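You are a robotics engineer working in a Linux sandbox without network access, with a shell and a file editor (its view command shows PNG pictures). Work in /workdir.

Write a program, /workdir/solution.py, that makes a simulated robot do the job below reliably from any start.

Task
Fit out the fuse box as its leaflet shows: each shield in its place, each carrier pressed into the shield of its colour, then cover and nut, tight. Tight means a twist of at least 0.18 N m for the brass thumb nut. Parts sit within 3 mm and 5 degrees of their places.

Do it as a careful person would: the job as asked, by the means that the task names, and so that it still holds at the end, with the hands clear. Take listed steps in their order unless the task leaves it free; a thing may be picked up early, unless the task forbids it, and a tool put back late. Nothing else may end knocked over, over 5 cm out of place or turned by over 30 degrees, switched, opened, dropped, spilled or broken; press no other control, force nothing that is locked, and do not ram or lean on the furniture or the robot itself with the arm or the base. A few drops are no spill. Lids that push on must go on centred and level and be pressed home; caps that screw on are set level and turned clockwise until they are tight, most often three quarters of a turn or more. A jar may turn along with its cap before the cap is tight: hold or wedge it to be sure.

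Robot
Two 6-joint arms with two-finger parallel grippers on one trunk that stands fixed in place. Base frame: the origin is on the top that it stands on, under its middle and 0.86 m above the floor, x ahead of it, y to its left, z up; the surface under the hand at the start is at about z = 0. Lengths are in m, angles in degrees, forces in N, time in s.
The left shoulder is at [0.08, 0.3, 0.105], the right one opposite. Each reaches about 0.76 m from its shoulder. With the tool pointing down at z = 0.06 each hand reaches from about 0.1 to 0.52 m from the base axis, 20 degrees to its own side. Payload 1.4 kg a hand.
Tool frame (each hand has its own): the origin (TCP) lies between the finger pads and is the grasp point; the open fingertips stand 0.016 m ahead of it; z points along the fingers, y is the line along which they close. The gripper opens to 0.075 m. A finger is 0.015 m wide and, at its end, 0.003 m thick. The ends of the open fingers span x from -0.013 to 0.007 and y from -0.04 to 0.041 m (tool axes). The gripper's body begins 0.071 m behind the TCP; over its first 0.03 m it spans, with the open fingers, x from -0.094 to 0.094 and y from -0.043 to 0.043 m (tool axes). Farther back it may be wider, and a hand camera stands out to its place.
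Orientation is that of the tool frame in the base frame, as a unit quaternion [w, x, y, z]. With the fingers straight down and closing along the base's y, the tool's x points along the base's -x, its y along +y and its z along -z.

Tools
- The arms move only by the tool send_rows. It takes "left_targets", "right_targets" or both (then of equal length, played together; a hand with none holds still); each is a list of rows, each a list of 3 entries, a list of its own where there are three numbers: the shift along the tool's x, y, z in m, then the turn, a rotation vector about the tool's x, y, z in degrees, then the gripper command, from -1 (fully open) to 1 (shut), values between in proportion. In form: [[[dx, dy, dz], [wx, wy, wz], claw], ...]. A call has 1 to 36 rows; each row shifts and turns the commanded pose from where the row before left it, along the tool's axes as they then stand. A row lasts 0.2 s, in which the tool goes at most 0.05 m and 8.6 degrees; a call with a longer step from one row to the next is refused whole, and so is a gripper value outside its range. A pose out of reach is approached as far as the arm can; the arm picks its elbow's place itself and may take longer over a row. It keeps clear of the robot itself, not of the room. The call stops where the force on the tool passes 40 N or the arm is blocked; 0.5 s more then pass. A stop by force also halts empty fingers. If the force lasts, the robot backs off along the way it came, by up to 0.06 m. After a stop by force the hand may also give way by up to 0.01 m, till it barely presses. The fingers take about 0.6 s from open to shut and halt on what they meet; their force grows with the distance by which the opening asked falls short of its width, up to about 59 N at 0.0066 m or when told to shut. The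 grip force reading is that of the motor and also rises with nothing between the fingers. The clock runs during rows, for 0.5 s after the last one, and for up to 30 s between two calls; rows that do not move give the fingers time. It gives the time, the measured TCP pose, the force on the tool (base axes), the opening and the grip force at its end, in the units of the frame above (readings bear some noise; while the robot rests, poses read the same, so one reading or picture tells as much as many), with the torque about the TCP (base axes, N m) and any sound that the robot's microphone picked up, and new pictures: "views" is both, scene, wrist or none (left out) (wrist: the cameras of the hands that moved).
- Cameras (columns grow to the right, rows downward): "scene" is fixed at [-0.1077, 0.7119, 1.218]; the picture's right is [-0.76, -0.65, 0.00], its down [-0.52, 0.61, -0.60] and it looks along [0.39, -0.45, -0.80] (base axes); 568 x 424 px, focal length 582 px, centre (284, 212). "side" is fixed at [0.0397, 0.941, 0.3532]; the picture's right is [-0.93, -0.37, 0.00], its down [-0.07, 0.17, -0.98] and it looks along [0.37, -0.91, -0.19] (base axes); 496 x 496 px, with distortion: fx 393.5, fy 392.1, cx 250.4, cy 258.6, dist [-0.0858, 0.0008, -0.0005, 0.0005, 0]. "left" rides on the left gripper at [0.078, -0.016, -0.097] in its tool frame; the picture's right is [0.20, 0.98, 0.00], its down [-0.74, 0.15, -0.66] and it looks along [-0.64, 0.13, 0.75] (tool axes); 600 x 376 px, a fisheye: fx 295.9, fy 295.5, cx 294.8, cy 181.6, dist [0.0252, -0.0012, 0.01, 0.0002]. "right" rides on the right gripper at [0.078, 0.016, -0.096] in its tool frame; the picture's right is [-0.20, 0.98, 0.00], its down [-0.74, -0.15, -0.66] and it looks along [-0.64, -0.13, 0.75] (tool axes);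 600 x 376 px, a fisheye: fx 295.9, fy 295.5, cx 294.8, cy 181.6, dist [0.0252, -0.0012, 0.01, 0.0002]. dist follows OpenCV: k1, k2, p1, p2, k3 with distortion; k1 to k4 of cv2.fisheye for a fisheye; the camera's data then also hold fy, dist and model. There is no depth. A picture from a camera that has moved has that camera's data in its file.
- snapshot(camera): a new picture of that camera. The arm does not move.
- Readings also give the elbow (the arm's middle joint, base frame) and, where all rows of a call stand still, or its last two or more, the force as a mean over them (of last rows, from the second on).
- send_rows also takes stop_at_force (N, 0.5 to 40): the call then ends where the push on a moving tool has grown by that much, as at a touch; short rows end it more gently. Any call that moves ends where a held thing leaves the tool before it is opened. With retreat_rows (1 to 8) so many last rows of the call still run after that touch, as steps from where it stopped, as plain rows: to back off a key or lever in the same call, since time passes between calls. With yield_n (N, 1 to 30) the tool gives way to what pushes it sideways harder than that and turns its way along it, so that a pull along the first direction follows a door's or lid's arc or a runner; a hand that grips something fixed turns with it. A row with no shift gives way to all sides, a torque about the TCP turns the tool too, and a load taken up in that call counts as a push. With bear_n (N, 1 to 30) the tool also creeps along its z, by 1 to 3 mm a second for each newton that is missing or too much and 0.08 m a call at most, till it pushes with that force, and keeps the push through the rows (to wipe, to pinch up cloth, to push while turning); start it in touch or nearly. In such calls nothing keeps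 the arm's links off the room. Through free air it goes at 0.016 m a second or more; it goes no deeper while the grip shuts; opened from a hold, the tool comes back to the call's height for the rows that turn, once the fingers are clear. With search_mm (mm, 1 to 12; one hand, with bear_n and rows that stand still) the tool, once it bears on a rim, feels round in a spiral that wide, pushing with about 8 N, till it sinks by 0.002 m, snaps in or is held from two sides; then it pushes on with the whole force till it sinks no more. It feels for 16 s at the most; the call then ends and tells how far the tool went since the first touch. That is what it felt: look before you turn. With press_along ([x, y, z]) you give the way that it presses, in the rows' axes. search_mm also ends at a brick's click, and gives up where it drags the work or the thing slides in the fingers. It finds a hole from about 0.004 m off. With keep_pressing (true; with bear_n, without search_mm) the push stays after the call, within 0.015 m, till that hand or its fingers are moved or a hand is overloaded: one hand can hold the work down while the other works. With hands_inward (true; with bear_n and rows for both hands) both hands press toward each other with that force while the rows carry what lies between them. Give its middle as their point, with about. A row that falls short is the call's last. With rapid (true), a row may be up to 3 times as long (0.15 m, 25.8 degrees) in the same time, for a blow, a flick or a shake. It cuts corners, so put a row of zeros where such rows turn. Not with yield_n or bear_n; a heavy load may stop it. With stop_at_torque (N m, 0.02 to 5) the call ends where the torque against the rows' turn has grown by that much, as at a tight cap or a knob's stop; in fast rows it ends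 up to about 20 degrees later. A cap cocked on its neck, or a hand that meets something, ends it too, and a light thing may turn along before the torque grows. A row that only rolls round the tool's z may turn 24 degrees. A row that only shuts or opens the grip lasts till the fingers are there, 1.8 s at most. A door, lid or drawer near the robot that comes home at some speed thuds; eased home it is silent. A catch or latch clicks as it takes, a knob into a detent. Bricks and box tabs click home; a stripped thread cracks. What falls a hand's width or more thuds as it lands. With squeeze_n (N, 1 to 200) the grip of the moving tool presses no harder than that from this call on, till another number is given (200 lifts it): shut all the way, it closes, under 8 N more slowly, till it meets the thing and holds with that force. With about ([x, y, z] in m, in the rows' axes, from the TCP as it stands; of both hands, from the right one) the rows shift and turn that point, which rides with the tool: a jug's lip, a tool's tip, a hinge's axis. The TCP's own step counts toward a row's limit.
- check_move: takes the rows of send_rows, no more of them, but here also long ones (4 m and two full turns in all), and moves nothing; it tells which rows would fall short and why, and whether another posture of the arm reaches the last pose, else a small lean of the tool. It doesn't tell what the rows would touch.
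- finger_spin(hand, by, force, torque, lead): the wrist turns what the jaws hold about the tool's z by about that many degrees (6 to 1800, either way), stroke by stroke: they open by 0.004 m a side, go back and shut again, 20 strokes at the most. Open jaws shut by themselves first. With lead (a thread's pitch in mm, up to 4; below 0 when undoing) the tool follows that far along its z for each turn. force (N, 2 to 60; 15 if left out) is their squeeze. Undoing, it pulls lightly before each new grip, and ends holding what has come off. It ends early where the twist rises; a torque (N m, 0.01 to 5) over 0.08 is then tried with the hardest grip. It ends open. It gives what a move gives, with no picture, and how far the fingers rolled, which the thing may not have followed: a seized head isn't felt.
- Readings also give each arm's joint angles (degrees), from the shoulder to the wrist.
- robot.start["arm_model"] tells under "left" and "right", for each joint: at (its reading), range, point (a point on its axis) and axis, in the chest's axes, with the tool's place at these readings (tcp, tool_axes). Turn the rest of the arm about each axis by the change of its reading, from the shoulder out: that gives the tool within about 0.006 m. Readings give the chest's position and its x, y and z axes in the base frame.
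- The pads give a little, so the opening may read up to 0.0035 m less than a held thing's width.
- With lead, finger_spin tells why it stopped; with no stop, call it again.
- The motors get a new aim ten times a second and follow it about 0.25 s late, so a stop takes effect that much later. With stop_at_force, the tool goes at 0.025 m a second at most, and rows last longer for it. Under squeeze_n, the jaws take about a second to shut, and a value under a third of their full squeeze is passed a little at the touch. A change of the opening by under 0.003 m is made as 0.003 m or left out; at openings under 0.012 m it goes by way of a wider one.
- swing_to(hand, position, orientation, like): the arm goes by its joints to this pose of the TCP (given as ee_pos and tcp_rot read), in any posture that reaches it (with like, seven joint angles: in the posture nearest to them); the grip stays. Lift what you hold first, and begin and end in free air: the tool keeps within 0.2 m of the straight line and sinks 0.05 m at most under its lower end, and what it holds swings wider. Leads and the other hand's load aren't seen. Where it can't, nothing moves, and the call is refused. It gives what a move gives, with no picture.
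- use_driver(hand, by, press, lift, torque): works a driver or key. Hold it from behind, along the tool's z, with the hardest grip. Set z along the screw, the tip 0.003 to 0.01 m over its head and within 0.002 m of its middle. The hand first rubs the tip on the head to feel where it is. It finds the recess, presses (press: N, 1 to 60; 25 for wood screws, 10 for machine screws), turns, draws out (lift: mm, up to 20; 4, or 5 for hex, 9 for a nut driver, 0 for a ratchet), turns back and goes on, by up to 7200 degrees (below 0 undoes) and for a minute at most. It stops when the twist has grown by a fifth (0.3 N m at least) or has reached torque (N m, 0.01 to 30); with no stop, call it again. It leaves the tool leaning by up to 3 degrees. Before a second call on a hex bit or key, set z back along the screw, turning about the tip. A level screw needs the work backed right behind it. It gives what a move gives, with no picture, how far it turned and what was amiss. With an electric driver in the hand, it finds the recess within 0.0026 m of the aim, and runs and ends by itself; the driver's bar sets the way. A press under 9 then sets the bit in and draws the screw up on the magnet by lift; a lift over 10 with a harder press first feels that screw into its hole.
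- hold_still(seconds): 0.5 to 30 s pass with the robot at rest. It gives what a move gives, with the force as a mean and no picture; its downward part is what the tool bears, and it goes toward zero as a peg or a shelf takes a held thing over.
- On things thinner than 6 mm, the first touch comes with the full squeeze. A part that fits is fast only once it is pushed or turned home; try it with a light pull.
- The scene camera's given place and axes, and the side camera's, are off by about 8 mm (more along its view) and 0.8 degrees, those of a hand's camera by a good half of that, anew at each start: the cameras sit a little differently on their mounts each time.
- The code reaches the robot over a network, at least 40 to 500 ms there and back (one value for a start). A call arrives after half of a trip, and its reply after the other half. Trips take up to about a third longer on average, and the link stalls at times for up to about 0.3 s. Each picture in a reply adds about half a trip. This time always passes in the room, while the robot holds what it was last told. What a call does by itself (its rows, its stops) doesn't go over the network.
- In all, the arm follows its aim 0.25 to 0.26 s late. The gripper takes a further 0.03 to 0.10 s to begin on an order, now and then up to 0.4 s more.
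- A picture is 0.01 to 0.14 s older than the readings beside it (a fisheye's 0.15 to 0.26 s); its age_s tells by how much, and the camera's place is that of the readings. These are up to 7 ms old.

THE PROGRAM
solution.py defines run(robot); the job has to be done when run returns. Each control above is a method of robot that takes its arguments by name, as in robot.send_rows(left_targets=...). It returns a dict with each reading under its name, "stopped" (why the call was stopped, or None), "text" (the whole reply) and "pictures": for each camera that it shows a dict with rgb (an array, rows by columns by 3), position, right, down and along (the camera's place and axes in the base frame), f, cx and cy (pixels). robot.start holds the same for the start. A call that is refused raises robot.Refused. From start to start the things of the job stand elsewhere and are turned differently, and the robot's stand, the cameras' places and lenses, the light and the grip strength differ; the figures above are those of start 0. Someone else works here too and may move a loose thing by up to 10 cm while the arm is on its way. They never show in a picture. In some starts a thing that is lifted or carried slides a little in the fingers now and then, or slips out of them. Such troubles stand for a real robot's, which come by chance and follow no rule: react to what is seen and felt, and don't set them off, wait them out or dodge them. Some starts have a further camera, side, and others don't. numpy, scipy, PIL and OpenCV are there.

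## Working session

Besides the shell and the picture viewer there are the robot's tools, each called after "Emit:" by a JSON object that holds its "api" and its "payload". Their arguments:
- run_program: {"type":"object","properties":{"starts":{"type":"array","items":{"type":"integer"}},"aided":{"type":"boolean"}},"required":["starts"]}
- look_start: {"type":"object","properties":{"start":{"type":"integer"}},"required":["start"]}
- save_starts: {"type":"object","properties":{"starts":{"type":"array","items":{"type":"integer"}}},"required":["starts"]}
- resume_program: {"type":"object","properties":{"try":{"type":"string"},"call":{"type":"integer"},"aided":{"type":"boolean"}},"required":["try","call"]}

Start 0 reads:
time: 0.0
left_ee_pos: [0.399, 0.2973, 0.1327]
left_tcp_rot: [0.003, -0.002, 1.0, -0.003]
left_contact_force: [-0.6, -0.2, 0.2]
left_moment: [0.0, 0.02, 0.0]
left_grip_width: 0.075
left_grip_force: 0.1
left_joint angles: [0.2, 24.9, 0.0, 72.3, 82.5, 89.7, 0.5]
left_elbow: [0.191, 0.2989, 0.3441]
right_ee_pos: [0.3886, -0.2195, 0.1313]
right_tcp_rot: [0.001, -0.003, 1.0, 0.003]
right_contact_force: [0.3, -1.3, -0.2]
right_moment: [-0.01, 0.01, 0.03]
right_grip_width: 0.075
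right_grip_force: 0.1
right_joint angles: [12.1, 24.5, 0.0, 73.2, 82.0, 89.7, 11.8]
right_elbow: [0.187, -0.273, 0.345]
chest position: [-0.0002, -0.0001, 0.1049]
chest axes: [[1.0, 0.0, 0.0], [0.0, 1.0, 0.0], [0.0, 0.0, 1.0]]
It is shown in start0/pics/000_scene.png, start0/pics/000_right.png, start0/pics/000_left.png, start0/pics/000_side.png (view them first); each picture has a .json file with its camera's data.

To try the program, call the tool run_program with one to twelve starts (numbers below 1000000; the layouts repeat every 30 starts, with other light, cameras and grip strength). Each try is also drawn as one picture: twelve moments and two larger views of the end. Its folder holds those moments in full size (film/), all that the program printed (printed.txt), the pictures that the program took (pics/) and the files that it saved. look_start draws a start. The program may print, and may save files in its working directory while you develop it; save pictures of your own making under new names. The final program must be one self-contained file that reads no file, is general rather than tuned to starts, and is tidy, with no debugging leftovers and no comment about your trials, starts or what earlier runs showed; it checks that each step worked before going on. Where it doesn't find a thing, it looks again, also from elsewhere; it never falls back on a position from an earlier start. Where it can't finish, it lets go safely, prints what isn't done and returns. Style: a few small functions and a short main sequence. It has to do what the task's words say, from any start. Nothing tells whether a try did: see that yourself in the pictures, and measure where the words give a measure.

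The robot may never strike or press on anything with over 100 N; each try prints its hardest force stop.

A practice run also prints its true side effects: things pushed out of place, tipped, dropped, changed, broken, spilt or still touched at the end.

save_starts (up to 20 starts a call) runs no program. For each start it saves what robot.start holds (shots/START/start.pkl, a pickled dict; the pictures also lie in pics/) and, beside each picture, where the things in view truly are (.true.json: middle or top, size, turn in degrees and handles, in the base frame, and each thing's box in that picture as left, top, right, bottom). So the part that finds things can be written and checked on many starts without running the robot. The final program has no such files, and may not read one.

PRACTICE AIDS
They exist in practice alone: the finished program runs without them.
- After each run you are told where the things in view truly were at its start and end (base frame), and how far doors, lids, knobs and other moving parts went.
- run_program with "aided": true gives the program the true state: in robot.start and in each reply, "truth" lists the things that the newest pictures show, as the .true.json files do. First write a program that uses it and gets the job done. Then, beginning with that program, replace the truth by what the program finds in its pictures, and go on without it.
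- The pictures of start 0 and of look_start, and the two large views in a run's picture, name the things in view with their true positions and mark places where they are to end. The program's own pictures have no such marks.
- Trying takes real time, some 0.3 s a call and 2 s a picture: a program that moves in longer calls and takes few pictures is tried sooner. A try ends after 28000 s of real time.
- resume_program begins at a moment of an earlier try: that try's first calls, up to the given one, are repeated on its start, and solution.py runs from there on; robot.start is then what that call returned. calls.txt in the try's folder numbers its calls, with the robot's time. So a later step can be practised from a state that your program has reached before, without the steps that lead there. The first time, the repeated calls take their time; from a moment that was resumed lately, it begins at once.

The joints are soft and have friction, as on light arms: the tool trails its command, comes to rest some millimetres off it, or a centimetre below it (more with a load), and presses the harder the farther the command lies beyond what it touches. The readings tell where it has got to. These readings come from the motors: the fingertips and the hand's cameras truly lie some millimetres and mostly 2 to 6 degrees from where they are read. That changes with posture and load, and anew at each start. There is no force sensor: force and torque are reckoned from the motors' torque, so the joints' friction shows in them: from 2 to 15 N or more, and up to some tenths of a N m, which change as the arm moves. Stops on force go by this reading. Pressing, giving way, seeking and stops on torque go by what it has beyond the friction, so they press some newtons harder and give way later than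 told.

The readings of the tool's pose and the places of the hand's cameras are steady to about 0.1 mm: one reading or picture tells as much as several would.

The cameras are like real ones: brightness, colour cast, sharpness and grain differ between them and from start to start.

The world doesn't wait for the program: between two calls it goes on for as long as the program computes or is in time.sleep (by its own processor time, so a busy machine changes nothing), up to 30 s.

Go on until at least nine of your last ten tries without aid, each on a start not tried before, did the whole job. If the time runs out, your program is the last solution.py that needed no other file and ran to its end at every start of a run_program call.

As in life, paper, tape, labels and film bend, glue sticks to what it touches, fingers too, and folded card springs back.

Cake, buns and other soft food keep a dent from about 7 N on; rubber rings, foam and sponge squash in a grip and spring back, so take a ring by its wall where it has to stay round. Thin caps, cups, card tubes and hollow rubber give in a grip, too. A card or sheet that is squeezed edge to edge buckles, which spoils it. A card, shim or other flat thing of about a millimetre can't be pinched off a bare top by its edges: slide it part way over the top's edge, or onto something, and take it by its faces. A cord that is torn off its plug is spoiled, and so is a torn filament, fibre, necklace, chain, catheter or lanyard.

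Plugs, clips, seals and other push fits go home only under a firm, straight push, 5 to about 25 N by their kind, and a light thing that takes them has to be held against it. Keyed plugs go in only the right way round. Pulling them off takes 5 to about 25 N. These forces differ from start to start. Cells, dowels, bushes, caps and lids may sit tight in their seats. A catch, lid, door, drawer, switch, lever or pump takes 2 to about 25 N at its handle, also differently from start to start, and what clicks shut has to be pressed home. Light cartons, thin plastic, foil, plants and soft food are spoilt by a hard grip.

```bash
cd /workdir; ls -laR . | head -60; cat start0/pics/*.json; nproc; free -g; python3 -c "import cv2, scipy, numpy; print(cv2.__version__, scipy.__version__, numpy.__version__)"
```

```text
.:
total 16
drwxr-xr-x  4 agent agent 4096 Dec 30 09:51 .
drwxr-xr-x 22 root  root  4096 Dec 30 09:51 ..
drwxr-xr-x  2 agent agent 4096 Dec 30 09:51 pics
drwxr-xr-x  3 agent agent 4096 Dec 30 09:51 start0

./pics:
total 8
drwxr-xr-x 2 agent agent 4096 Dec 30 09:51 .
drwxr-xr-x 4 agent agent 4096 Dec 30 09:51 ..

./start0:
total 12
drwxr-xr-x 3 agent agent 4096 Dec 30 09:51 .
drwxr-xr-x 4 agent agent 4096 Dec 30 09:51 ..
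drwxr-xr-x 2 agent agent 4096 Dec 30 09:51 pics

./start0/pics:
total 1480
drwxr-xr-x 2 agent agent   4096 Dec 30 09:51 .
drwxr-xr-x 3 agent agent   4096 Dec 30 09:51 ..
-rw-r--r-- 1 agent agent    273 Jan  1  1970 000_left.json
-rw-r--r-- 1 agent agent 298533 Jan  1  1970 000_left.png
-rw-r--r-- 1 agent agent    270 Jan  1  1970 000_right.json
-rw-r--r-- 1 agent agent 330741 Jan  1  1970 000_right.png
-rw-r--r-- 1 agent agent    199 Jan  1  1970 000_scene.json
-rw-r--r-- 1 agent agent 484015 Jan  1  1970 000_scene.png
-rw-r--r-- 1 agent agent    277 Jan  1  1970 000_side.json
-rw-r--r-- 1 agent agent 371264 Jan  1  1970 000_side.png
{"position": [0.3202, 0.2806, 0.2288], "right": [-0.2069, 0.9783, -0.0052], "down": [0.7342, 0.1589, 0.6601], "along": [0.6466, 0.1327, -0.7512], "f": 295.9, "cx": 294.8, "cy": 181.6, "fy": 295.5, "dist": [0.0252, -0.0012, 0.01, 0.0002], "model": "fisheye", "age_s": 0.205}{"position": [0.3104, -0.2046, 0.227], "right": [0.1983, 0.9801, 0.0073], "down": [0.7371, -0.154, 0.658], "along": [0.6461, -0.1251, -0.753], "f": 295.9, "cx": 294.8, "cy": 181.6, "fy": 295.5, "dist": [0.0252, -0.0012, 0.01, 0.0002], "model": "fisheye", "age_s": 0.218}{"position": [-0.1077, 0.7119, 1.218], "right": [-0.7579, -0.6523, 0.0], "down": [-0.5226, 0.6072, -0.5985], "along": [0.3904, -0.4537, -0.8011], "f": 582.5, "cx": 284.0, "cy": 212.0, "age_s": 0.032}{"position": [0.0397, 0.941, 0.3532], "right": [-0.9271, -0.3748, 0.0], "down": [-0.0703, 0.1739, -0.9822], "along": [0.3682, -0.9106, -0.1876], "f": 393.5, "cx": 250.4, "cy": 258.6, "fy": 392.1, "dist": [-0.0858, 0.0008, -0.0005, 0.0005, 0], "model": "radial", "age_s": 0.032}2
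               total        used        free      shared  buff/cache   available
Mem:               3           0           3           0           0           3
Swap:              0           0           0
4.12.0 1.16.1 2.3.5
```

View /workdir/start0/pics/000_scene.png

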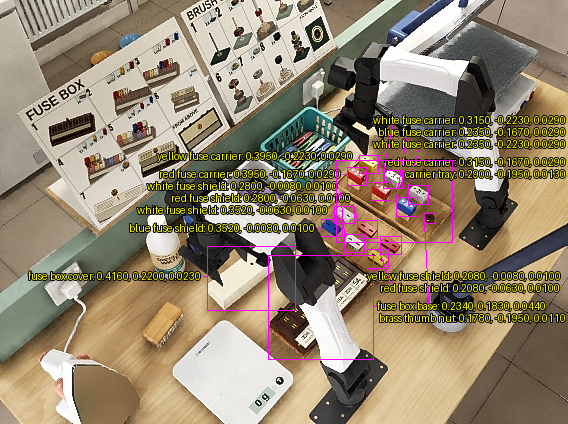

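View /workdir/start0/pics/000_right.png

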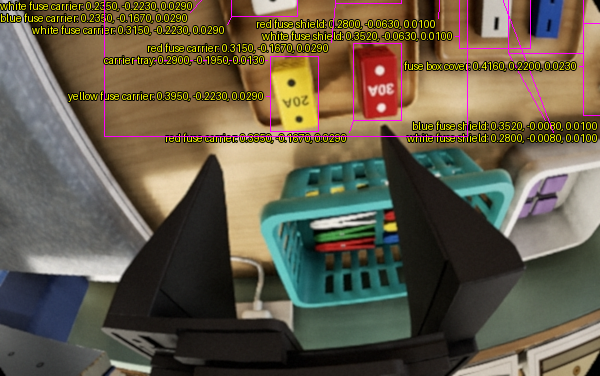

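View /workdir/start0/pics/000_left.png

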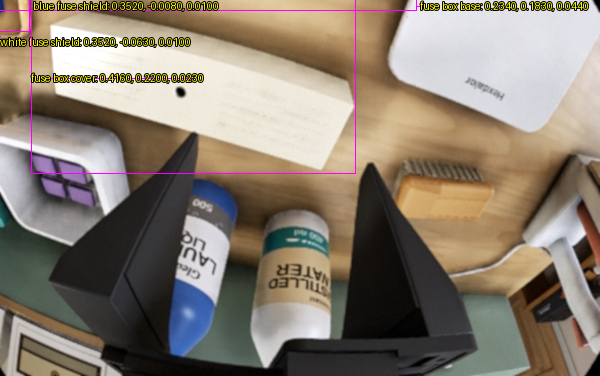

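View /workdir/start0/pics/000_side.png

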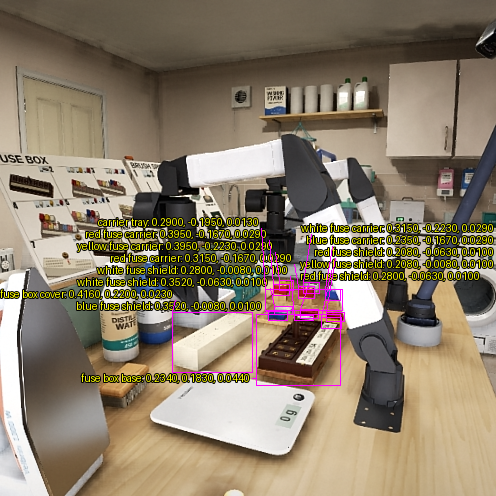

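Emit:
{"api": "save_starts", "payload": {"starts": [0,1,2,3,4,5,6,7,8,9,10,11,12,13,14,15,16,17,18,19]}}

```text
shots/0: start.pkl, pics/000_scene.true.json, pics/000_right.true.json, pics/000_left.true.json, pics/000_side.true.json
shots/1: start.pkl, pics/000_scene.true.json, pics/000_right.true.json, pics/000_left.true.json, pics/000_side.true.json
shots/2: start.pkl, pics/000_scene.true.json, pics/000_right.true.json, pics/000_left.true.json, pics/000_side.true.json
shots/3: start.pkl, pics/000_scene.true.json, pics/000_right.true.json, pics/000_left.true.json, pics/000_side.true.json
shots/4: start.pkl, pics/000_scene.true.json, pics/000_right.true.json, pics/000_left.true.json, pics/000_side.true.json
shots/5: start.pkl, pics/000_scene.true.json, pics/000_right.true.json, pics/000_left.true.json, pics/000_side.true.json
shots/6: start.pkl, pics/000_scene.true.json, pics/000_right.true.json, pics/000_left.true.json, pics/000_side.true.json
shots/7: start.pkl, pics/000_scene.true.json, pics/000_right.true.json, pics/000_left.true.json, pics/000_side.true.json
shots/8: start.pkl, pics/000_scene.true.json, pics/000_right.true.json, pics/000_left.true.json, pics/000_side.true.json
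shots/9: start.pkl, pics/000_scene.true.json, pics/000_right.true.json, pics/000_left.true.json, pics/000_side.true.json
shots/10: start.pkl, pics/000_scene.true.json, pics/000_right.true.json, pics/000_left.true.json, pics/000_side.true.json
shots/11: start.pkl, pics/000_scene.true.json, pics/000_right.true.json, pics/000_left.true.json, pics/000_side.true.json
shots/12: start.pkl, pics/000_scene.true.json, pics/000_right.true.json, pics/000_left.true.json, pics/000_side.true.json
shots/13: start.pkl, pics/000_scene.true.json, pics/000_right.true.json, pics/000_left.true.json, pics/000_side.true.json
shots/14: start.pkl, pics/000_scene.true.json, pics/000_right.true.json, pics/000_left.true.json, pics/000_side.true.json
shots/15: start.pkl, pics/000_scene.true.json, pics/000_right.true.json, pics/000_left.true.json, pics/000_side.true.json
shots/16: start.pkl, pics/000_scene.true.json, pics/000_right.true.json, pics/000_left.true.json, pics/000_side.true.json
shots/17: start.pkl, pics/000_scene.true.json, pics/000_right.true.json, pics/000_left.true.json, pics/000_side.true.json
shots/18: start.pkl, pics/000_scene.true.json, pics/000_right.true.json, pics/000_left.true.json, pics/000_side.true.json
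shots/19: start.pkl, pics/000_scene.true.json, pics/000_right.true.json, pics/000_left.true.json, pics/000_side.true.json
```

Emit:
{"api": "save_starts", "payload": {"starts": [20,21,22,23,24,25,26,27,28,29]}}

```text
shots/20: start.pkl, pics/000_scene.true.json, pics/000_right.true.json, pics/000_left.true.json, pics/000_side.true.json
shots/21: start.pkl, pics/000_scene.true.json, pics/000_right.true.json, pics/000_left.true.json, pics/000_side.true.json
shots/22: start.pkl, pics/000_scene.true.json, pics/000_right.true.json, pics/000_left.true.json, pics/000_side.true.json
shots/23: start.pkl, pics/000_scene.true.json, pics/000_right.true.json, pics/000_left.true.json, pics/000_side.true.json
shots/24: start.pkl, pics/000_scene.true.json, pics/000_right.true.json, pics/000_left.true.json, pics/000_side.true.json
shots/25: start.pkl, pics/000_scene.true.json, pics/000_right.true.json, pics/000_left.true.json, pics/000_side.true.json
shots/26: start.pkl, pics/000_scene.true.json, pics/000_right.true.json, pics/000_left.true.json, pics/000_side.true.json
shots/27: start.pkl, pics/000_scene.true.json, pics/000_right.true.json, pics/000_left.true.json, pics/000_side.true.json
shots/28: start.pkl, pics/000_scene.true.json, pics/000_right.true.json, pics/000_left.true.json, pics/000_side.true.json
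shots/29: start.pkl, pics/000_scene.true.json, pics/000_right.true.json, pics/000_left.true.json, pics/000_side.true.json
```

```bash
cd /workdir; ls shots/0/pics; cat shots/0/pics/000_scene.true.json; echo; python3 -c "
import pickle
d=pickle.load(open('shots/0/start.pkl','rb'))
for k,v in d.items():
    if k=='pictures':
        for c,p in v.items(): print(c,{a:(b if a!='rgb' else b.shape) for a,b in p.items()})
    else: print(k,repr(v))
"
```

```text
000_left.json
000_left.png
000_left.true.json
000_right.json
000_right.png
000_right.true.json
000_scene.json
000_scene.png
000_scene.true.json
000_side.json
000_side.png
000_side.true.json
{"time_s": 0.0, "things": [{"name": "fuse box base", "centre": [0.234, 0.183, 0.044], "size": [0.25, 0.115, 0.088], "yaw": -91.0, "tilt": 0, "foot_top_z": [0.0, 0.088], "box": [268, 255, 373, 359]}, {"name": "red fuse shield", "centre": [0.28, -0.063, 0.01], "size": [0.026, 0.046, 0.012], "yaw": -90.0, "tilt": 0, "foot_top_z": [0.004, 0.016], "box": [357, 220, 377, 238]}, {"name": "yellow fuse shield", "centre": [0.208, -0.008, 0.01], "size": [0.026, 0.046, 0.012], "yaw": -90.0, "tilt": 0, "foot_top_z": [0.004, 0.016], "box": [367, 249, 388, 268]}, {"name": "white fuse shield", "centre": [0.352, -0.063, 0.01], "size": [0.026, 0.046, 0.012], "yaw": -90.0, "tilt": 0, "foot_top_z": [0.004, 0.016], "box": [334, 206, 354, 223]}, {"name": "blue fuse shield", "centre": [0.352, -0.008, 0.01], "size": [0.026, 0.046, 0.012], "yaw": -90.0, "tilt": 0, "foot_top_z": [0.004, 0.016], "box": [321, 219, 342, 236]}, {"name": "red fuse shield", "centre": [0.208, -0.063, 0.01], "size": [0.026, 0.046, 0.012], "yaw": -90.0, "tilt": 0, "foot_top_z": [0.004, 0.016], "box": [380, 236, 401, 254]}, {"name": "white fuse shield", "centre": [0.28, -0.008, 0.01],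 "size": [0.026, 0.046, 0.012], "yaw": -90.0, "tilt": 0, "foot_top_z": [0.004, 0.016], "box": [344, 234, 364, 252]}, {"name": "fuse box cover", "centre": [0.416, 0.22, 0.023], "size": [0.229, 0.059, 0.045], "yaw": -96.0, "tilt": 0, "foot_top_z": [0.0, 0.045], "box": [207, 246, 295, 310]}, {"name": "red fuse carrier", "centre": [0.315, -0.167, 0.029], "size": [0.024, 0.044, 0.047], "yaw": -90.0, "tilt": 0, "foot_top_z": [0.005, 0.052], "box": [371, 182, 391, 200]}, {"name": "yellow fuse carrier", "centre": [0.395, -0.223, 0.029], "size": [0.024, 0.044, 0.047], "yaw": -90.0, "tilt": 0, "foot_top_z": [0.005, 0.052], "box": [359, 155, 378, 173]}, {"name": "white fuse carrier", "centre": [0.235, -0.223, 0.029], "size": [0.024, 0.044, 0.047], "yaw": -90.0, "tilt": 0, "foot_top_z": [0.005, 0.052], "box": [408, 185, 428, 204]}, {"name": "blue fuse carrier", "centre": [0.235, -0.167, 0.029], "size": [0.024, 0.044, 0.047], "yaw": -90.0, "tilt": 0, "foot_top_z": [0.005, 0.052], "box": [396, 197, 417, 216]}, {"name": "red fuse carrier", "centre": [0.395, -0.167, 0.029], "size": [0.024, 0.044, 0.047], "yaw": -90.0, "tilt": 0, "foot_top_z": [0.005, 0.052], "box": [347, 167, 366, 185]}, {"name": "white fuse carrier", "centre": [0.315, -0.223, 0.029], "size": [0.024, 0.044, 0.047], "yaw": -90.0, "tilt": 0, "foot_top_z": [0.005, 0.052], "box": [383, 170, 402, 188]}, {"name": "brass thumb nut", "centre": [0.178, -0.195, 0.011], "size": [0.026, 0.025, 0.014], "yaw": -90.0, "tilt": 0, "foot_top_z": [0.004, 0.018], "box": [424, 213, 435, 223]}, {"name": "carrier tray", "centre": [0.29, -0.195, 0.013], "size": [0.135, 0.29, 0.026], "yaw": -90.0, "tilt": 0, "foot_top_z": [0.0, 0.026], "box": [336, 160, 452, 242]}]}
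stopped None
text 'time: 0.0\nleft_ee_pos: [0.399, 0.2973, 0.1327]\nleft_tcp_rot: [0.003, -0.002, 1.0, -0.003]\nleft_contact_force: [-0.6, -0.2, 0.2]\nleft_moment: [0.0, 0.02, 0.0]\nleft_grip_width: 0.075\nleft_grip_force: 0.1\nleft_joint angles: [0.2, 24.9, 0.0, 72.3, 82.5, 89.7, 0.5]\nleft_elbow: [0.191, 0.2989, 0.3441]\nright_ee_pos: [0.3886, -0.2195, 0.1313]\nright_tcp_rot: [0.001, -0.003, 1.0, 0.003]\nright_contact_force: [0.3, -1.3, -0.2]\nright_moment: [-0.01, 0.01, 0.03]\nright_grip_width: 0.075\nright_grip_force: 0.1\nright_joint angles: [12.1, 24.5, 0.0, 73.2, 82.0, 89.7, 11.8]\nright_elbow: [0.187, -0.273, 0.345]\nchest position: [-0.0002, -0.0001, 0.1049]\nchest axes: [[1.0, 0.0, 0.0], [0.0, 1.0, 0.0], [0.0, 0.0, 1.0]]'
time 0.0
left_ee_pos [0.399, 0.2973, 0.1327]
left_tcp_rot [0.003, -0.002, 1.0, -0.003]
left_contact_force [-0.6, -0.2, 0.2]
left_moment [0.0, 0.02, 0.0]
left_grip_width 0.075
left_grip_force 0.1
left_joint angles [0.2, 24.9, 0.0, 72.3, 82.5, 89.7, 0.5]
left_elbow [0.191, 0.2989, 0.3441]
right_ee_pos [0.3886, -0.2195, 0.1313]
right_tcp_rot [0.001, -0.003, 1.0, 0.003]
right_contact_force [0.3, -1.3, -0.2]
right_moment [-0.01, 0.01, 0.03]
right_grip_width 0.075
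right_grip_force 0.1
right_joint angles [12.1, 24.5, 0.0, 73.2, 82.0, 89.7, 11.8]
right_elbow [0.187, -0.273, 0.345]
chest position [-0.0002, -0.0001, 0.1049]
chest axes [[1.0, 0.0, 0.0], [0.0, 1.0, 0.0], [0.0, 0.0, 1.0]]
scene {'position': array([-0.1077,  0.7119,  1.218 ]), 'right': array([-0.7579, -0.6523,  0.    ]), 'down': array([-0.5226,  0.6072, -0.5985]), 'along': array([ 0.3904, -0.4537, -0.8011]), 'f': 582.5, 'cx': 284.0, 'cy': 212.0, 'age_s': 0.032, 'rgb': (424, 568, 3)}
right {'position': array([ 0.3104, -0.2046,  0.227 ]), 'right': array([0.1983, 0.9801, 0.0073]), 'down': array([ 0.7371, -0.154 ,  0.658 ]), 'along': array([ 0.6461, -0.1251, -0.753 ]), 'f': 295.9, 'cx': 294.8, 'cy': 181.6, 'fy': 295.5, 'dist': array([ 0.0252, -0.0012,  0.01  ,  0.0002]), 'model': 'fisheye', 'age_s': 0.218, 'rgb': (376, 600, 3)}
left {'position': array([0.3202, 0.2806, 0.2288]), 'right': array([-0.2069,  0.9783, -0.0052]), 'down': array([0.7342, 0.1589, 0.6601]), 'along': array([ 0.6466,  0.1327, -0.7512]), 'f': 295.9, 'cx': 294.8, 'cy': 181.6, 'fy': 295.5, 'dist': array([ 0.0252, -0.0012,  0.01  ,  0.0002]), 'model': 'fisheye', 'age_s': 0.205, 'rgb': (376, 600, 3)}
side {'position': array([0.0397, 0.941 , 0.3532]), 'right': array([-0.9271, -0.3748,  0.    ]), 'down': array([-0.0703,  0.1739, -0.9822]), 'along': array([ 0.3682, -0.9106, -0.1876]), 'f': 393.5, 'cx': 250.4, 'cy': 258.6, 'fy': 392.1, 'dist': array([-0.0858,  0.0008, -0.0005,  0.0005,  0.    ]), 'model': 'radial', 'age_s': 0.032, 'rgb': (496, 496, 3)}
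arm_model {'left': {'at': [0.25, 24.93, 0.0, 72.29, 82.52, 89.72, 0.46], 'range': [[-148.0, 173.0], [-88.0, 118.0], [0.0, 0.0], [2.0, 175.0], [-88.0, 88.0], [2.0, 178.0], [-118.0, 118.0]], 'point': [[0.06, 0.3, -0.0409], [0.08, 0.2999, 0.0], [0.08, 0.2999, 0.0], [0.1913, 0.2994, 0.2394], [0.4419, 0.2983, 0.2681], [0.4817, 0.2982, 0.1943], [0.4424, 0.2982, 0.1588]], 'axis': [[0.0, 0.0, -1.0], [0.0043, 1.0, 0.0], [0.0, 0.0, 0.0], [0.0043, 1.0, 0.0], [0.0043, 1.0, 0.0], [1.0, -0.0043, 0.0045], [-0.0045, 0.0048, 1.0]], 'slides': [False, False, False, False, False, False, False], 'tcp': [0.399, 0.2974, 0.0276], 'tool_axes': [[-1.0, -0.0038, -0.0045], [-0.0038, 1.0, -0.0048], [0.0045, -0.0048, -1.0]]}, 'right': {'at': [12.11, 24.52, 0.0, 73.25, 82.04, 89.69, 11.84], 'range': [[-148.0, 173.0], [-88.0, 118.0], [0.0, 0.0], [2.0, 175.0], [-88.0, 88.0], [2.0, 178.0], [-118.0, 118.0]], 'point': [[0.06, -0.3, -0.0409], [0.0795, -0.2958, 0.0], [0.0795, -0.2958, 0.0], [0.1867, -0.2728, 0.2402], [0.432, -0.2202, 0.2665], [0.4708, -0.2119, 0.1927], [0.4323, -0.2199, 0.1572]], 'axis': [[0.0, 0.0, 1.0], [-0.2098, 0.9778, 0.0], [0.0, 0.0, 0.0], [-0.2098, 0.9778, 0.0], [-0.2098, 0.9778, 0.0], [-0.9778, -0.2098, -0.0032], [0.002, 0.006, -1.0]], 'slides': [False, False, False, False, False, False, False], 'tcp': [0.3885, -0.2194, 0.0262], 'tool_axes': [[-1.0, -0.0046, -0.002], [-0.0046, 1.0, 0.006], [0.002, 0.006, -1.0]]}}
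```

```bash
cd /workdir; mkdir -p dev; cat > dev/sheet.py <<'E'
import pickle, numpy as np, cv2, sys, json
def load(i): return pickle.load(open(f'/workdir/shots/{i}/start.pkl','rb'))
if __name__=='__main__':
    for g in range(5):
        ims=[load(i)['pictures']['scene']['rgb'] for i in range(g*6,g*6+6)]
        H=max(a.shape[0] for a in ims);W=max(a.shape[1] for a in ims)
        S=np.zeros((2*H,3*W,3),np.uint8)
        for k,a in enumerate(ims):
            S[k//3*H:k//3*H+a.shape[0],k%3*W:k%3*W+a.shape[1]]=a
        cv2.imwrite(f'/workdir/dev/sheet{g}.png',S[...,::-1])
E
python3 dev/sheet.py
python3 - <<'E'
import pickle, json, numpy as np
for i in range(30):
    d=pickle.load(open(f'shots/{i}/start.pkl','rb'))
    s=d['pictures']['scene']
    print(i, list(d['pictures']), s['rgb'].shape, s['position'], s['f'], s.get('model'), d['left_ee_pos'], d['right_ee_pos'], d['chest position'], d['pictures']['left']['rgb'].shape, d['pictures']['left']['f'],d['pictures']['left'].get('model'))
E
```

```text
0 ['scene', 'right', 'left', 'side'] (424, 568, 3) [-0.1077  0.7119  1.218 ] 582.5 None [0.399, 0.2973, 0.1327] [0.3886, -0.2195, 0.1313] [-0.0002, -0.0001, 0.1049] (376, 600, 3) 295.9 fisheye
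1 ['scene', 'right', 'left', 'side'] (424, 568, 3) [-0.1366  0.5533  0.8503] 505.7 None [0.3992, 0.2976, 0.1303] [0.39, -0.2186, 0.1309] [0.0001, 0.0, 0.1049] (376, 600, 3) 295.9 fisheye
2 ['scene', 'right', 'left', 'side'] (424, 568, 3) [ 0.1879 -0.7418  0.6425] 485.3 None [0.3969, 0.2974, 0.1319] [0.3886, -0.2196, 0.1312] [-0.0, 0.0001, 0.105] (376, 600, 3) 295.9 fisheye
3 ['scene', 'right', 'left', 'side'] (424, 568, 3) [0.9622 0.209  0.8907] 494.0 None [0.3999, 0.2974, 0.1095] [0.3885, -0.2204, 0.131] [0.0001, 0.0001, 0.1048] (376, 600, 3) 295.9 fisheye
4 ['scene', 'right', 'left', 'side'] (424, 568, 3) [ 0.0772 -1.0271  0.8843] 582.5 None [0.3983, 0.2976, 0.132] [0.398, -0.298, 0.1311] [-0.0001, 0.0001, 0.105] (376, 600, 3) 295.9 fisheye
5 ['scene', 'right', 'left', 'side'] (424, 568, 3) [-0.3538  0.8328  0.8411] 582.5 None [0.3983, 0.2975, 0.1321] [0.3993, -0.2974, 0.1311] [0.0, -0.0001, 0.105] (376, 600, 3) 295.9 fisheye
6 ['scene', 'right', 'left', 'side'] (424, 568, 3) [1.0982 0.0986 0.7343] 546.7 None [0.398, 0.2973, 0.1317] [0.388, -0.2193, 0.131] [0.0, -0.0, 0.1052] (376, 600, 3) 295.9 fisheye
7 ['scene', 'right', 'left', 'side'] (424, 568, 3) [-0.0604  0.7757  1.1901] 582.5 None [0.3999, 0.297, 0.1106] [0.3891, -0.219, 0.1313] [0.0, 0.0001, 0.105] (376, 600, 3) 295.9 fisheye
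8 ['scene', 'right', 'left', 'side'] (424, 568, 3) [-0.2586  0.6997  1.1201] 582.5 None [0.3996, 0.2974, 0.1174] [0.3894, -0.2189, 0.1312] [-0.0002, -0.0, 0.1051] (376, 600, 3) 295.9 fisheye
9 ['scene', 'right', 'left', 'side'] (424, 568, 3) [0.015  0.4913 0.925 ] 494.6 None [0.3981, 0.2972, 0.1342] [0.3972, -0.2978, 0.1321] [-0.0001, 0.0001, 0.105] (376, 600, 3) 295.9 fisheye
10 ['scene', 'right', 'left', 'side'] (424, 568, 3) [0.9768 0.3784 0.7942] 493.7 None [0.3999, 0.2973, 0.1192] [0.3873, -0.2197, 0.1313] [0.0001, -0.0, 0.1049] (376, 600, 3) 295.9 fisheye
11 ['scene', 'right', 'left', 'side'] (424, 568, 3) [0.9454 0.36   0.8557] 457.8 None [0.3999, 0.2973, 0.1168] [0.3992, -0.2976, 0.1309] [0.0, -0.0001, 0.105] (376, 600, 3) 295.9 fisheye
12 ['scene', 'right', 'left', 'side'] (424, 568, 3) [-0.2955  0.6823  1.111 ] 582.5 None [0.4002, 0.2973, 0.114] [0.3885, -0.2191, 0.1311] [-0.0001, -0.0001, 0.105] (376, 600, 3) 295.9 fisheye
13 ['scene', 'right', 'left', 'side'] (424, 568, 3) [0.0131 0.5745 0.9319] 498.9 None [0.3969, 0.2978, 0.1231] [0.3895, -0.2187, 0.1309] [0.0001, -0.0001, 0.1051] (376, 600, 3) 295.9 fisheye
14 ['scene', 'right', 'left', 'side'] (424, 568, 3) [-0.003   0.5209  0.904 ] 494.1 None [0.3966, 0.2972, 0.1325] [0.3989, -0.2977, 0.131] [0.0, -0.0001, 0.1051] (376, 600, 3) 295.9 fisheye
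15 ['scene', 'right', 'left', 'side'] (424, 568, 3) [-0.0233  0.7323  1.2462] 582.5 None [0.3988, 0.2976, 0.1252] [0.3882, -0.2196, 0.1312] [0.0002, 0.0001, 0.105] (376, 600, 3) 295.9 fisheye
16 ['scene', 'right', 'left', 'side'] (424, 568, 3) [-0.254   0.6209  1.2198] 582.5 None [0.3988, 0.2973, 0.1316] [0.3885, -0.2193, 0.1312] [0.0001, 0.0, 0.105] (376, 600, 3) 295.9 fisheye
17 ['scene', 'right', 'left', 'side'] (424, 568, 3) [-0.0672  0.5705  0.8545] 491.7 None [0.3972, 0.2973, 0.1363] [0.3875, -0.2198, 0.1296] [0.0002, -0.0002, 0.105] (376, 600, 3) 295.9 fisheye
18 ['scene', 'right', 'left', 'side'] (424, 568, 3) [-0.3985  0.8569  0.8831] 582.5 None [0.3984, 0.2974, 0.1348] [0.3869, -0.2199, 0.1313] [-0.0001, 0.0002, 0.105] (376, 600, 3) 295.9 fisheye
19 ['scene', 'right', 'left', 'side'] (424, 568, 3) [-0.3208  0.6238  1.155 ] 582.5 None [0.3996, 0.2974, 0.1204] [0.3994, -0.2975, 0.131] [-0.0001, 0.0, 0.105] (376, 600, 3) 295.9 fisheye
20 ['scene', 'right', 'left', 'side'] (424, 568, 3) [-0.3868  0.9002  0.9026] 582.5 None [0.3989, 0.2972, 0.1292] [0.3887, -0.219, 0.1311] [0.0001, 0.0001, 0.105] (376, 600, 3) 295.9 fisheye
21 ['scene', 'right', 'left', 'side'] (424, 568, 3) [-0.0775  0.5752  0.8636] 499.4 None [0.3994, 0.2973, 0.1212] [0.3892, -0.2193, 0.1312] [0.0001, -0.0, 0.1049] (376, 600, 3) 295.9 fisheye
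22 ['scene', 'right', 'left', 'side'] (424, 568, 3) [-0.0639  0.7726  1.1643] 582.5 None [0.3983, 0.2972, 0.1315] [0.3983, -0.2982, 0.131] [-0.0, -0.0001, 0.1051] (376, 600, 3) 295.9 fisheye
23 ['scene', 'right', 'left', 'side'] (424, 568, 3) [-0.1319  0.6656  1.2446] 582.5 None [0.3983, 0.2971, 0.1358] [0.3879, -0.2193, 0.1312] [-0.0001, 0.0001, 0.105] (376, 600, 3) 295.9 fisheye
24 ['scene', 'right', 'left', 'side'] (424, 568, 3) [-0.0689  0.6466  1.2435] 582.5 None [0.3998, 0.2976, 0.1166] [0.3892, -0.2189, 0.1311] [0.0, 0.0002, 0.1049] (376, 600, 3) 295.9 fisheye
25 ['scene', 'right', 'left', 'side'] (424, 568, 3) [-0.4694  0.8062  0.9   ] 582.5 None [0.3999, 0.2977, 0.1145] [0.3886, -0.2196, 0.1311] [0.0, -0.0, 0.1049] (376, 600, 3) 295.9 fisheye
26 ['scene', 'right', 'left', 'side'] (424, 568, 3) [-0.2048  0.6813  1.1815] 582.5 None [0.3986, 0.2973, 0.1349] [0.3899, -0.2192, 0.1309] [-0.0002, 0.0001, 0.1049] (376, 600, 3) 295.9 fisheye
27 ['scene', 'right', 'left', 'side'] (424, 568, 3) [-0.064   0.4432  0.9379] 484.3 None [0.3986, 0.2972, 0.132] [0.3874, -0.2192, 0.1311] [-0.0001, 0.0, 0.1049] (376, 600, 3) 295.9 fisheye
28 ['scene', 'right', 'left', 'side'] (424, 568, 3) [-0.0305  0.627   0.8659] 499.9 None [0.3997, 0.2975, 0.1173] [0.3884, -0.2194, 0.131] [-0.0002, 0.0, 0.1051] (376, 600, 3) 295.9 fisheye
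29 ['scene', 'right', 'left', 'side'] (424, 568, 3) [1.3567 0.2139 0.9775] 582.5 None [0.3989, 0.2976, 0.1258] [0.3888, -0.2198, 0.1311] [0.0003, -0.0, 0.1049] (376, 600, 3) 295.9 fisheye
```

```bash
cd /workdir; python3 - <<'E'
import pickle, json, numpy as np, glob
for i in range(30):
    T={}
    for f in glob.glob(f'shots/{i}/pics/*.true.json'):
        for t in json.load(open(f))['things']:
            T[(t['name'],tuple(t['centre']))]=t
    print('---',i)
    for t in T.values():
        if i<3 or not ('shield' in t['name'] or 'fuse carrier' in t['name']):
            print('  ',t['name'],t['centre'],t['size'],t['yaw'],t['foot_top_z'], {k:v for k,v in t.items() if k not in('name','centre','size','yaw','foot_top_z','box','tilt')} or '')
    print('   S:',' '.join(t['name'][0] for t in T.values() if 'shield' in t['name']), ' C:',' '.join(t['name'][0] for t in T.values() if 'fuse carrier' in t['name']))
E
```

```text
--- 0
   fuse box base [0.234, 0.183, 0.044] [0.25, 0.115, 0.088] -91.0 [0.0, 0.088] 
   red fuse shield [0.28, -0.063, 0.01] [0.026, 0.046, 0.012] -90.0 [0.004, 0.016] 
   yellow fuse shield [0.208, -0.008, 0.01] [0.026, 0.046, 0.012] -90.0 [0.004, 0.016] 
   white fuse shield [0.352, -0.063, 0.01] [0.026, 0.046, 0.012] -90.0 [0.004, 0.016] 
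   blue fuse shield [0.352, -0.008, 0.01] [0.026, 0.046, 0.012] -90.0 [0.004, 0.016] 
   red fuse shield [0.208, -0.063, 0.01] [0.026, 0.046, 0.012] -90.0 [0.004, 0.016] 
   white fuse shield [0.28, -0.008, 0.01] [0.026, 0.046, 0.012] -90.0 [0.004, 0.016] 
   fuse box cover [0.416, 0.22, 0.023] [0.229, 0.059, 0.045] -96.0 [0.0, 0.045] 
   red fuse carrier [0.315, -0.167, 0.029] [0.024, 0.044, 0.047] -90.0 [0.005, 0.052] 
   yellow fuse carrier [0.395, -0.223, 0.029] [0.024, 0.044, 0.047] -90.0 [0.005, 0.052] 
   white fuse carrier [0.235, -0.223, 0.029] [0.024, 0.044, 0.047] -90.0 [0.005, 0.052] 
   blue fuse carrier [0.235, -0.167, 0.029] [0.024, 0.044, 0.047] -90.0 [0.005, 0.052] 
   red fuse carrier [0.395, -0.167, 0.029] [0.024, 0.044, 0.047] -90.0 [0.005, 0.052] 
   white fuse carrier [0.315, -0.223, 0.029] [0.024, 0.044, 0.047] -90.0 [0.005, 0.052] 
   brass thumb nut [0.178, -0.195, 0.011] [0.026, 0.025, 0.014] -90.0 [0.004, 0.018] 
   carrier tray [0.29, -0.195, 0.013] [0.135, 0.29, 0.026] -90.0 [0.0, 0.026] 
   S: r y w b r w  C: r y w b r w
--- 1
   fuse box base [0.23, 0.192, 0.044] [0.25, 0.115, 0.088] -84.0 [0.0, 0.088] 
   red fuse shield [0.28, -0.063, 0.01] [0.026, 0.046, 0.012] -90.0 [0.004, 0.016] 
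   yellow fuse shield [0.208, -0.008, 0.01] [0.026, 0.046, 0.012] -90.0 [0.004, 0.016] 
   white fuse shield [0.352, -0.063, 0.01] [0.026, 0.046, 0.012] -90.0 [0.004, 0.016] 
   blue fuse shield [0.352, -0.008, 0.01] [0.026, 0.046, 0.012] -90.0 [0.004, 0.016] 
   red fuse shield [0.208, -0.063, 0.01] [0.026, 0.046, 0.012] -90.0 [0.004, 0.016] 
   white fuse shield [0.28, -0.008, 0.01] [0.026, 0.046, 0.012] -90.0 [0.004, 0.016] 
   fuse box cover [0.415, 0.207, 0.023] [0.229, 0.059, 0.045] -96.0 [0.0, 0.045] 
   red fuse carrier [0.332, -0.175, 0.029] [0.024, 0.044, 0.047] -86.0 [0.005, 0.052] 
   yellow fuse carrier [0.416, -0.224, 0.029] [0.024, 0.044, 0.047] -86.0 [0.005, 0.052] 
   white fuse carrier [0.256, -0.235, 0.029] [0.024, 0.044, 0.047] -86.0 [0.005, 0.052] 
   blue fuse carrier [0.252, -0.18, 0.029] [0.024, 0.044, 0.047] -86.0 [0.005, 0.052] 
   red fuse carrier [0.412, -0.169, 0.029] [0.024, 0.044, 0.047] -86.0 [0.005, 0.052] 
   white fuse carrier [0.336, -0.23, 0.029] [0.024, 0.044, 0.047] -86.0 [0.005, 0.052] 
   brass thumb nut [0.197, -0.212, 0.011] [0.026, 0.025, 0.014] -86.0 [0.004, 0.018] 
   carrier tray [0.309, -0.204, 0.013] [0.135, 0.29, 0.026] -86.0 [0.0, 0.026] 
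   S: r y w b r w  C: r y w b r w
--- 2
   fuse box base [0.272, 0.186, 0.044] [0.25, 0.115, 0.088] -85.0 [0.0, 0.088] 
   red fuse shield [0.28, -0.063, 0.01] [0.026, 0.046, 0.012] -90.0 [0.004, 0.016] 
   yellow fuse shield [0.208, -0.008, 0.01] [0.026, 0.046, 0.012] -90.0 [0.004, 0.016] 
   white fuse shield [0.352, -0.063, 0.01] [0.026, 0.046, 0.012] -90.0 [0.004, 0.016] 
   blue fuse shield [0.352, -0.008, 0.01] [0.026, 0.046, 0.012] -90.0 [0.004, 0.016] 
   red fuse shield [0.208, -0.063, 0.01] [0.026, 0.046, 0.012] -90.0 [0.004, 0.016] 
   white fuse shield [0.28, -0.008, 0.01] [0.026, 0.046, 0.012] -90.0 [0.004, 0.016] 
   fuse box cover [0.395, 0.185, 0.023] [0.229, 0.059, 0.045] -90.0 [0.0, 0.045] 
   red fuse carrier [0.296, -0.181, 0.029] [0.024, 0.044, 0.047] -88.0 [0.005, 0.052] 
   yellow fuse carrier [0.378, -0.234, 0.029] [0.024, 0.044, 0.047] -88.0 [0.005, 0.052] 
   white fuse carrier [0.218, -0.239, 0.029] [0.024, 0.044, 0.047] -88.0 [0.005, 0.052] 
   blue fuse carrier [0.216, -0.184, 0.029] [0.024, 0.044, 0.047] -88.0 [0.005, 0.052] 
   red fuse carrier [0.376, -0.179, 0.029] [0.024, 0.044, 0.047] -88.0 [0.005, 0.052] 
   white fuse carrier [0.298, -0.236, 0.029] [0.024, 0.044, 0.047] -88.0 [0.005, 0.052] 
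   brass thumb nut [0.16, -0.213, 0.011] [0.026, 0.025, 0.014] -88.0 [0.004, 0.018] 
   carrier tray [0.272, -0.21, 0.013] [0.135, 0.29, 0.026] -88.0 [0.0, 0.026] 
   S: r y w b r w  C: r y w b r w
--- 3
   fuse box base [0.237, 0.237, 0.044] [0.25, 0.115, 0.088] -92.0 [0.0, 0.088] 
   fuse box cover [0.415, 0.253, 0.023] [0.229, 0.059, 0.045] -85.0 [0.0, 0.045] 
   brass thumb nut [0.178, -0.158, 0.011] [0.026, 0.025, 0.014] -89.0 [0.004, 0.018] 
   carrier tray [0.29, -0.156, 0.013] [0.135, 0.29, 0.026] -89.0 [0.0, 0.026] 
   S: r y w b r w  C: r y w b r w
--- 4
   fuse box base [0.312, 0.14, 0.044] [0.25, 0.115, 0.088] -92.0 [0.0, 0.088] 
   fuse box cover [0.466, 0.164, 0.023] [0.229, 0.059, 0.045] -82.0 [0.0, 0.045] 
   brass thumb nut [0.194, -0.257, 0.011] [0.026, 0.025, 0.014] -91.0 [0.004, 0.018] 
   carrier tray [0.306, -0.259, 0.013] [0.135, 0.29, 0.026] -91.0 [0.0, 0.026] 
   S: r y w b r w  C: r y w b r w
--- 5
   fuse box base [0.304, 0.137, 0.044] [0.25, 0.115, 0.088] -95.0 [0.0, 0.088] 
   fuse box cover [0.458, 0.15, 0.023] [0.229, 0.059, 0.045] -87.0 [0.0, 0.045] 
   brass thumb nut [0.251, -0.245, 0.011] [0.026, 0.025, 0.014] -91.0 [0.004, 0.018] 
   carrier tray [0.363, -0.247, 0.013] [0.135, 0.29, 0.026] -91.0 [0.0, 0.026] 
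   S: r y w b r w  C: r y w b r w
--- 6
   fuse box base [0.257, 0.189, 0.044] [0.25, 0.115, 0.088] -87.0 [0.0, 0.088] 
   fuse box cover [0.404, 0.207, 0.023] [0.229, 0.059, 0.045] -88.0 [0.0, 0.045] 
   brass thumb nut [0.18, -0.195, 0.011] [0.026, 0.025, 0.014] -93.0 [0.004, 0.018] 
   carrier tray [0.292, -0.2, 0.013] [0.135, 0.29, 0.026] -93.0 [0.0, 0.026] 
   S: r y w b r w  C: r y w b r w
--- 7
   fuse box base [0.242, 0.195, 0.044] [0.25, 0.115, 0.088] -92.0 [0.0, 0.088] 
   fuse box cover [0.411, 0.206, 0.023] [0.229, 0.059, 0.045] -90.0 [0.0, 0.045] 
   brass thumb nut [0.178, -0.195, 0.011] [0.026, 0.025, 0.014] -90.0 [0.004, 0.018] 
   carrier tray [0.29, -0.195, 0.013] [0.135, 0.29, 0.026] -90.0 [0.0, 0.026] 
   S: r y w b r w  C: r y w b r w
--- 8
   fuse box base [0.271, 0.194, 0.044] [0.25, 0.115, 0.088] -81.0 [0.0, 0.088] 
   fuse box cover [0.395, 0.185, 0.023] [0.229, 0.059, 0.045] -90.0 [0.0, 0.045] 
   brass thumb nut [0.169, -0.2, 0.011] [0.026, 0.025, 0.014] -90.0 [0.004, 0.018] 
   carrier tray [0.281, -0.201, 0.013] [0.135, 0.29, 0.026] -90.0 [0.0, 0.026] 
   S: r y w b r w  C: r y w b r w
--- 9
   fuse box base [0.273, 0.14, 0.044] [0.25, 0.115, 0.088] -82.0 [0.0, 0.088] 
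   fuse box cover [0.462, 0.147, 0.023] [0.229, 0.059, 0.045] -90.0 [0.0, 0.045] 
   brass thumb nut [0.229, -0.254, 0.011] [0.026, 0.025, 0.014] -92.0 [0.004, 0.018] 
   carrier tray [0.341, -0.257, 0.013] [0.135, 0.29, 0.026] -92.0 [0.0, 0.026] 
   S: r y w b r w  C: r y w b r w
--- 10
   fuse box base [0.259, 0.186, 0.044] [0.25, 0.115, 0.088] -91.0 [0.0, 0.088] 
   fuse box cover [0.411, 0.219, 0.023] [0.229, 0.059, 0.045] -92.0 [0.0, 0.045] 
   brass thumb nut [0.149, -0.2, 0.011] [0.026, 0.025, 0.014] -90.0 [0.004, 0.018] 
   carrier tray [0.261, -0.2, 0.013] [0.135, 0.29, 0.026] -90.0 [0.0, 0.026] 
   S: r y w b r w  C: r y w b r w
--- 11
   fuse box base [0.324, 0.136, 0.044] [0.25, 0.115, 0.088] -93.0 [0.0, 0.088] 
   fuse box cover [0.467, 0.146, 0.023] [0.229, 0.059, 0.045] -87.0 [0.0, 0.045] 
   brass thumb nut [0.218, -0.251, 0.011] [0.026, 0.025, 0.014] -88.0 [0.004, 0.018] 
   carrier tray [0.33, -0.248, 0.013] [0.135, 0.29, 0.026] -88.0 [0.0, 0.026] 
   S: r y w b r w  C: r y w b r w
--- 12
   fuse box base [0.267, 0.187, 0.044] [0.25, 0.115, 0.088] -88.0 [0.0, 0.088] 
   fuse box cover [0.406, 0.204, 0.023] [0.229, 0.059, 0.045] -91.0 [0.0, 0.045] 
   brass thumb nut [0.166, -0.207, 0.011] [0.026, 0.025, 0.014] -89.0 [0.004, 0.018] 
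   carrier tray [0.278, -0.205, 0.013] [0.135, 0.29, 0.026] -89.0 [0.0, 0.026] 
   S: r y w b r w  C: r y w b r w
--- 13
   fuse box base [0.211, 0.193, 0.044] [0.25, 0.115, 0.088] -93.0 [0.0, 0.088] 
   fuse box cover [0.413, 0.21, 0.023] [0.229, 0.059, 0.045] -89.0 [0.0, 0.045] 
   brass thumb nut [0.173, -0.211, 0.011] [0.026, 0.025, 0.014] -89.0 [0.004, 0.018] 
   carrier tray [0.285, -0.209, 0.013] [0.135, 0.29, 0.026] -89.0 [0.0, 0.026] 
   S: r y w b r w  C: r y w b r w
--- 14
   fuse box base [0.245, 0.145, 0.044] [0.25, 0.115, 0.088] -96.0 [0.0, 0.088] 
   fuse box cover [0.42, 0.158, 0.023] [0.229, 0.059, 0.045] -85.0 [0.0, 0.045] 
   brass thumb nut [0.181, -0.25, 0.011] [0.026, 0.025, 0.014] -90.0 [0.004, 0.018] 
   carrier tray [0.293, -0.251, 0.013] [0.135, 0.29, 0.026] -90.0 [0.0, 0.026] 
   S: r y w b r w  C: r y w b r w
--- 15
   fuse box base [0.222, 0.185, 0.044] [0.25, 0.115, 0.088] -89.0 [0.0, 0.088] 
   fuse box cover [0.415, 0.219, 0.023] [0.229, 0.059, 0.045] -86.0 [0.0, 0.045] 
   brass thumb nut [0.17, -0.206, 0.011] [0.026, 0.025, 0.014] -91.0 [0.004, 0.018] 
   carrier tray [0.282, -0.208, 0.013] [0.135, 0.29, 0.026] -91.0 [0.0, 0.026] 
   S: r y w b r w  C: r y w b r w
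--- 16
   fuse box base [0.209, 0.195, 0.044] [0.25, 0.115, 0.088] -87.0 [0.0, 0.088] 
   fuse box cover [0.395, 0.185, 0.023] [0.229, 0.059, 0.045] -90.0 [0.0, 0.045] 
   brass thumb nut [0.195, -0.213, 0.011] [0.026, 0.025, 0.014] -86.0 [0.004, 0.018] 
   carrier tray [0.306, -0.205, 0.013] [0.135, 0.29, 0.026] -86.0 [0.0, 0.026] 
   S: r y w b r w  C: r y w b r w
--- 17
   fuse box base [0.259, 0.194, 0.044] [0.25, 0.115, 0.088] -83.0 [0.0, 0.088] 
   fuse box cover [0.395, 0.185, 0.023] [0.229, 0.059, 0.045] -90.0 [0.0, 0.045] 
   brass thumb nut [0.173, -0.213, 0.011] [0.026, 0.025, 0.014] -87.0 [0.004, 0.018] 
   carrier tray [0.285, -0.207, 0.013] [0.135, 0.29, 0.026] -87.0 [0.0, 0.026] 
   S: r y w b r w  C: r y w b r w
--- 18
   fuse box base [0.25, 0.191, 0.044] [0.25, 0.115, 0.088] -81.0 [0.0, 0.088] 
   fuse box cover [0.399, 0.185, 0.023] [0.229, 0.059, 0.045] -90.0 [0.0, 0.045] 
   brass thumb nut [0.19, -0.2, 0.011] [0.026, 0.025, 0.014] -93.0 [0.004, 0.018] 
   carrier tray [0.301, -0.206, 0.013] [0.135, 0.29, 0.026] -93.0 [0.0, 0.026] 
   S: r y w b r w  C: r y w b r w
--- 19
   fuse box base [0.199, 0.139, 0.044] [0.25, 0.115, 0.088] -83.0 [0.0, 0.088] 
   fuse box cover [0.395, 0.135, 0.023] [0.229, 0.059, 0.045] -90.0 [0.0, 0.045] 
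   brass thumb nut [0.153, -0.254, 0.011] [0.026, 0.025, 0.014] -89.0 [0.004, 0.018] 
   nail brush [0.47, 0.41, 0.018] [0.1, 0.048, 0.036] 100.0 [0.0, 0.036] 
   S: r y w b r w  C: r y w b r w
--- 20
   fuse box base [0.213, 0.189, 0.044] [0.25, 0.115, 0.088] -94.0 [0.0, 0.088] 
   fuse box cover [0.413, 0.208, 0.023] [0.229, 0.059, 0.045] -94.0 [0.0, 0.045] 
   brass thumb nut [0.198, -0.201, 0.011] [0.026, 0.025, 0.014] -89.0 [0.004, 0.018] 
   carrier tray [0.31, -0.198, 0.013] [0.135, 0.29, 0.026] -89.0 [0.0, 0.026] 
   S: r y w b r w  C: r y w b r w
--- 21
   fuse box base [0.241, 0.192, 0.044] [0.25, 0.115, 0.088] -100.0 [0.0, 0.088] 
   fuse box cover [0.412, 0.201, 0.023] [0.229, 0.059, 0.045] -98.0 [0.0, 0.045] 
   brass thumb nut [0.196, -0.213, 0.011] [0.026, 0.025, 0.014] -87.0 [0.004, 0.018] 
   carrier tray [0.308, -0.206, 0.013] [0.135, 0.29, 0.026] -87.0 [0.0, 0.026] 
   S: r y w b r w  C: r y w b r w
--- 22
   fuse box base [0.246, 0.143, 0.044] [0.25, 0.115, 0.088] -94.0 [0.0, 0.088] 
   fuse box cover [0.468, 0.137, 0.023] [0.229, 0.059, 0.045] -97.0 [0.0, 0.045] 
   brass thumb nut [0.209, -0.247, 0.011] [0.026, 0.025, 0.014] -94.0 [0.004, 0.018] 
   carrier tray [0.321, -0.254, 0.013] [0.135, 0.29, 0.026] -94.0 [0.0, 0.026] 
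   S: r y w b r w  C: r y w b r w
--- 23
   fuse box base [0.223, 0.192, 0.044] [0.25, 0.115, 0.088] -96.0 [0.0, 0.088] 
   fuse box cover [0.416, 0.223, 0.023] [0.229, 0.059, 0.045] -85.0 [0.0, 0.045] 
   brass thumb nut [0.145, -0.205, 0.011] [0.026, 0.025, 0.014] -90.0 [0.004, 0.018] Traceback (most recent call last):
  File "<stdin>", line 10, in <module>
KeyError: 'size'
```

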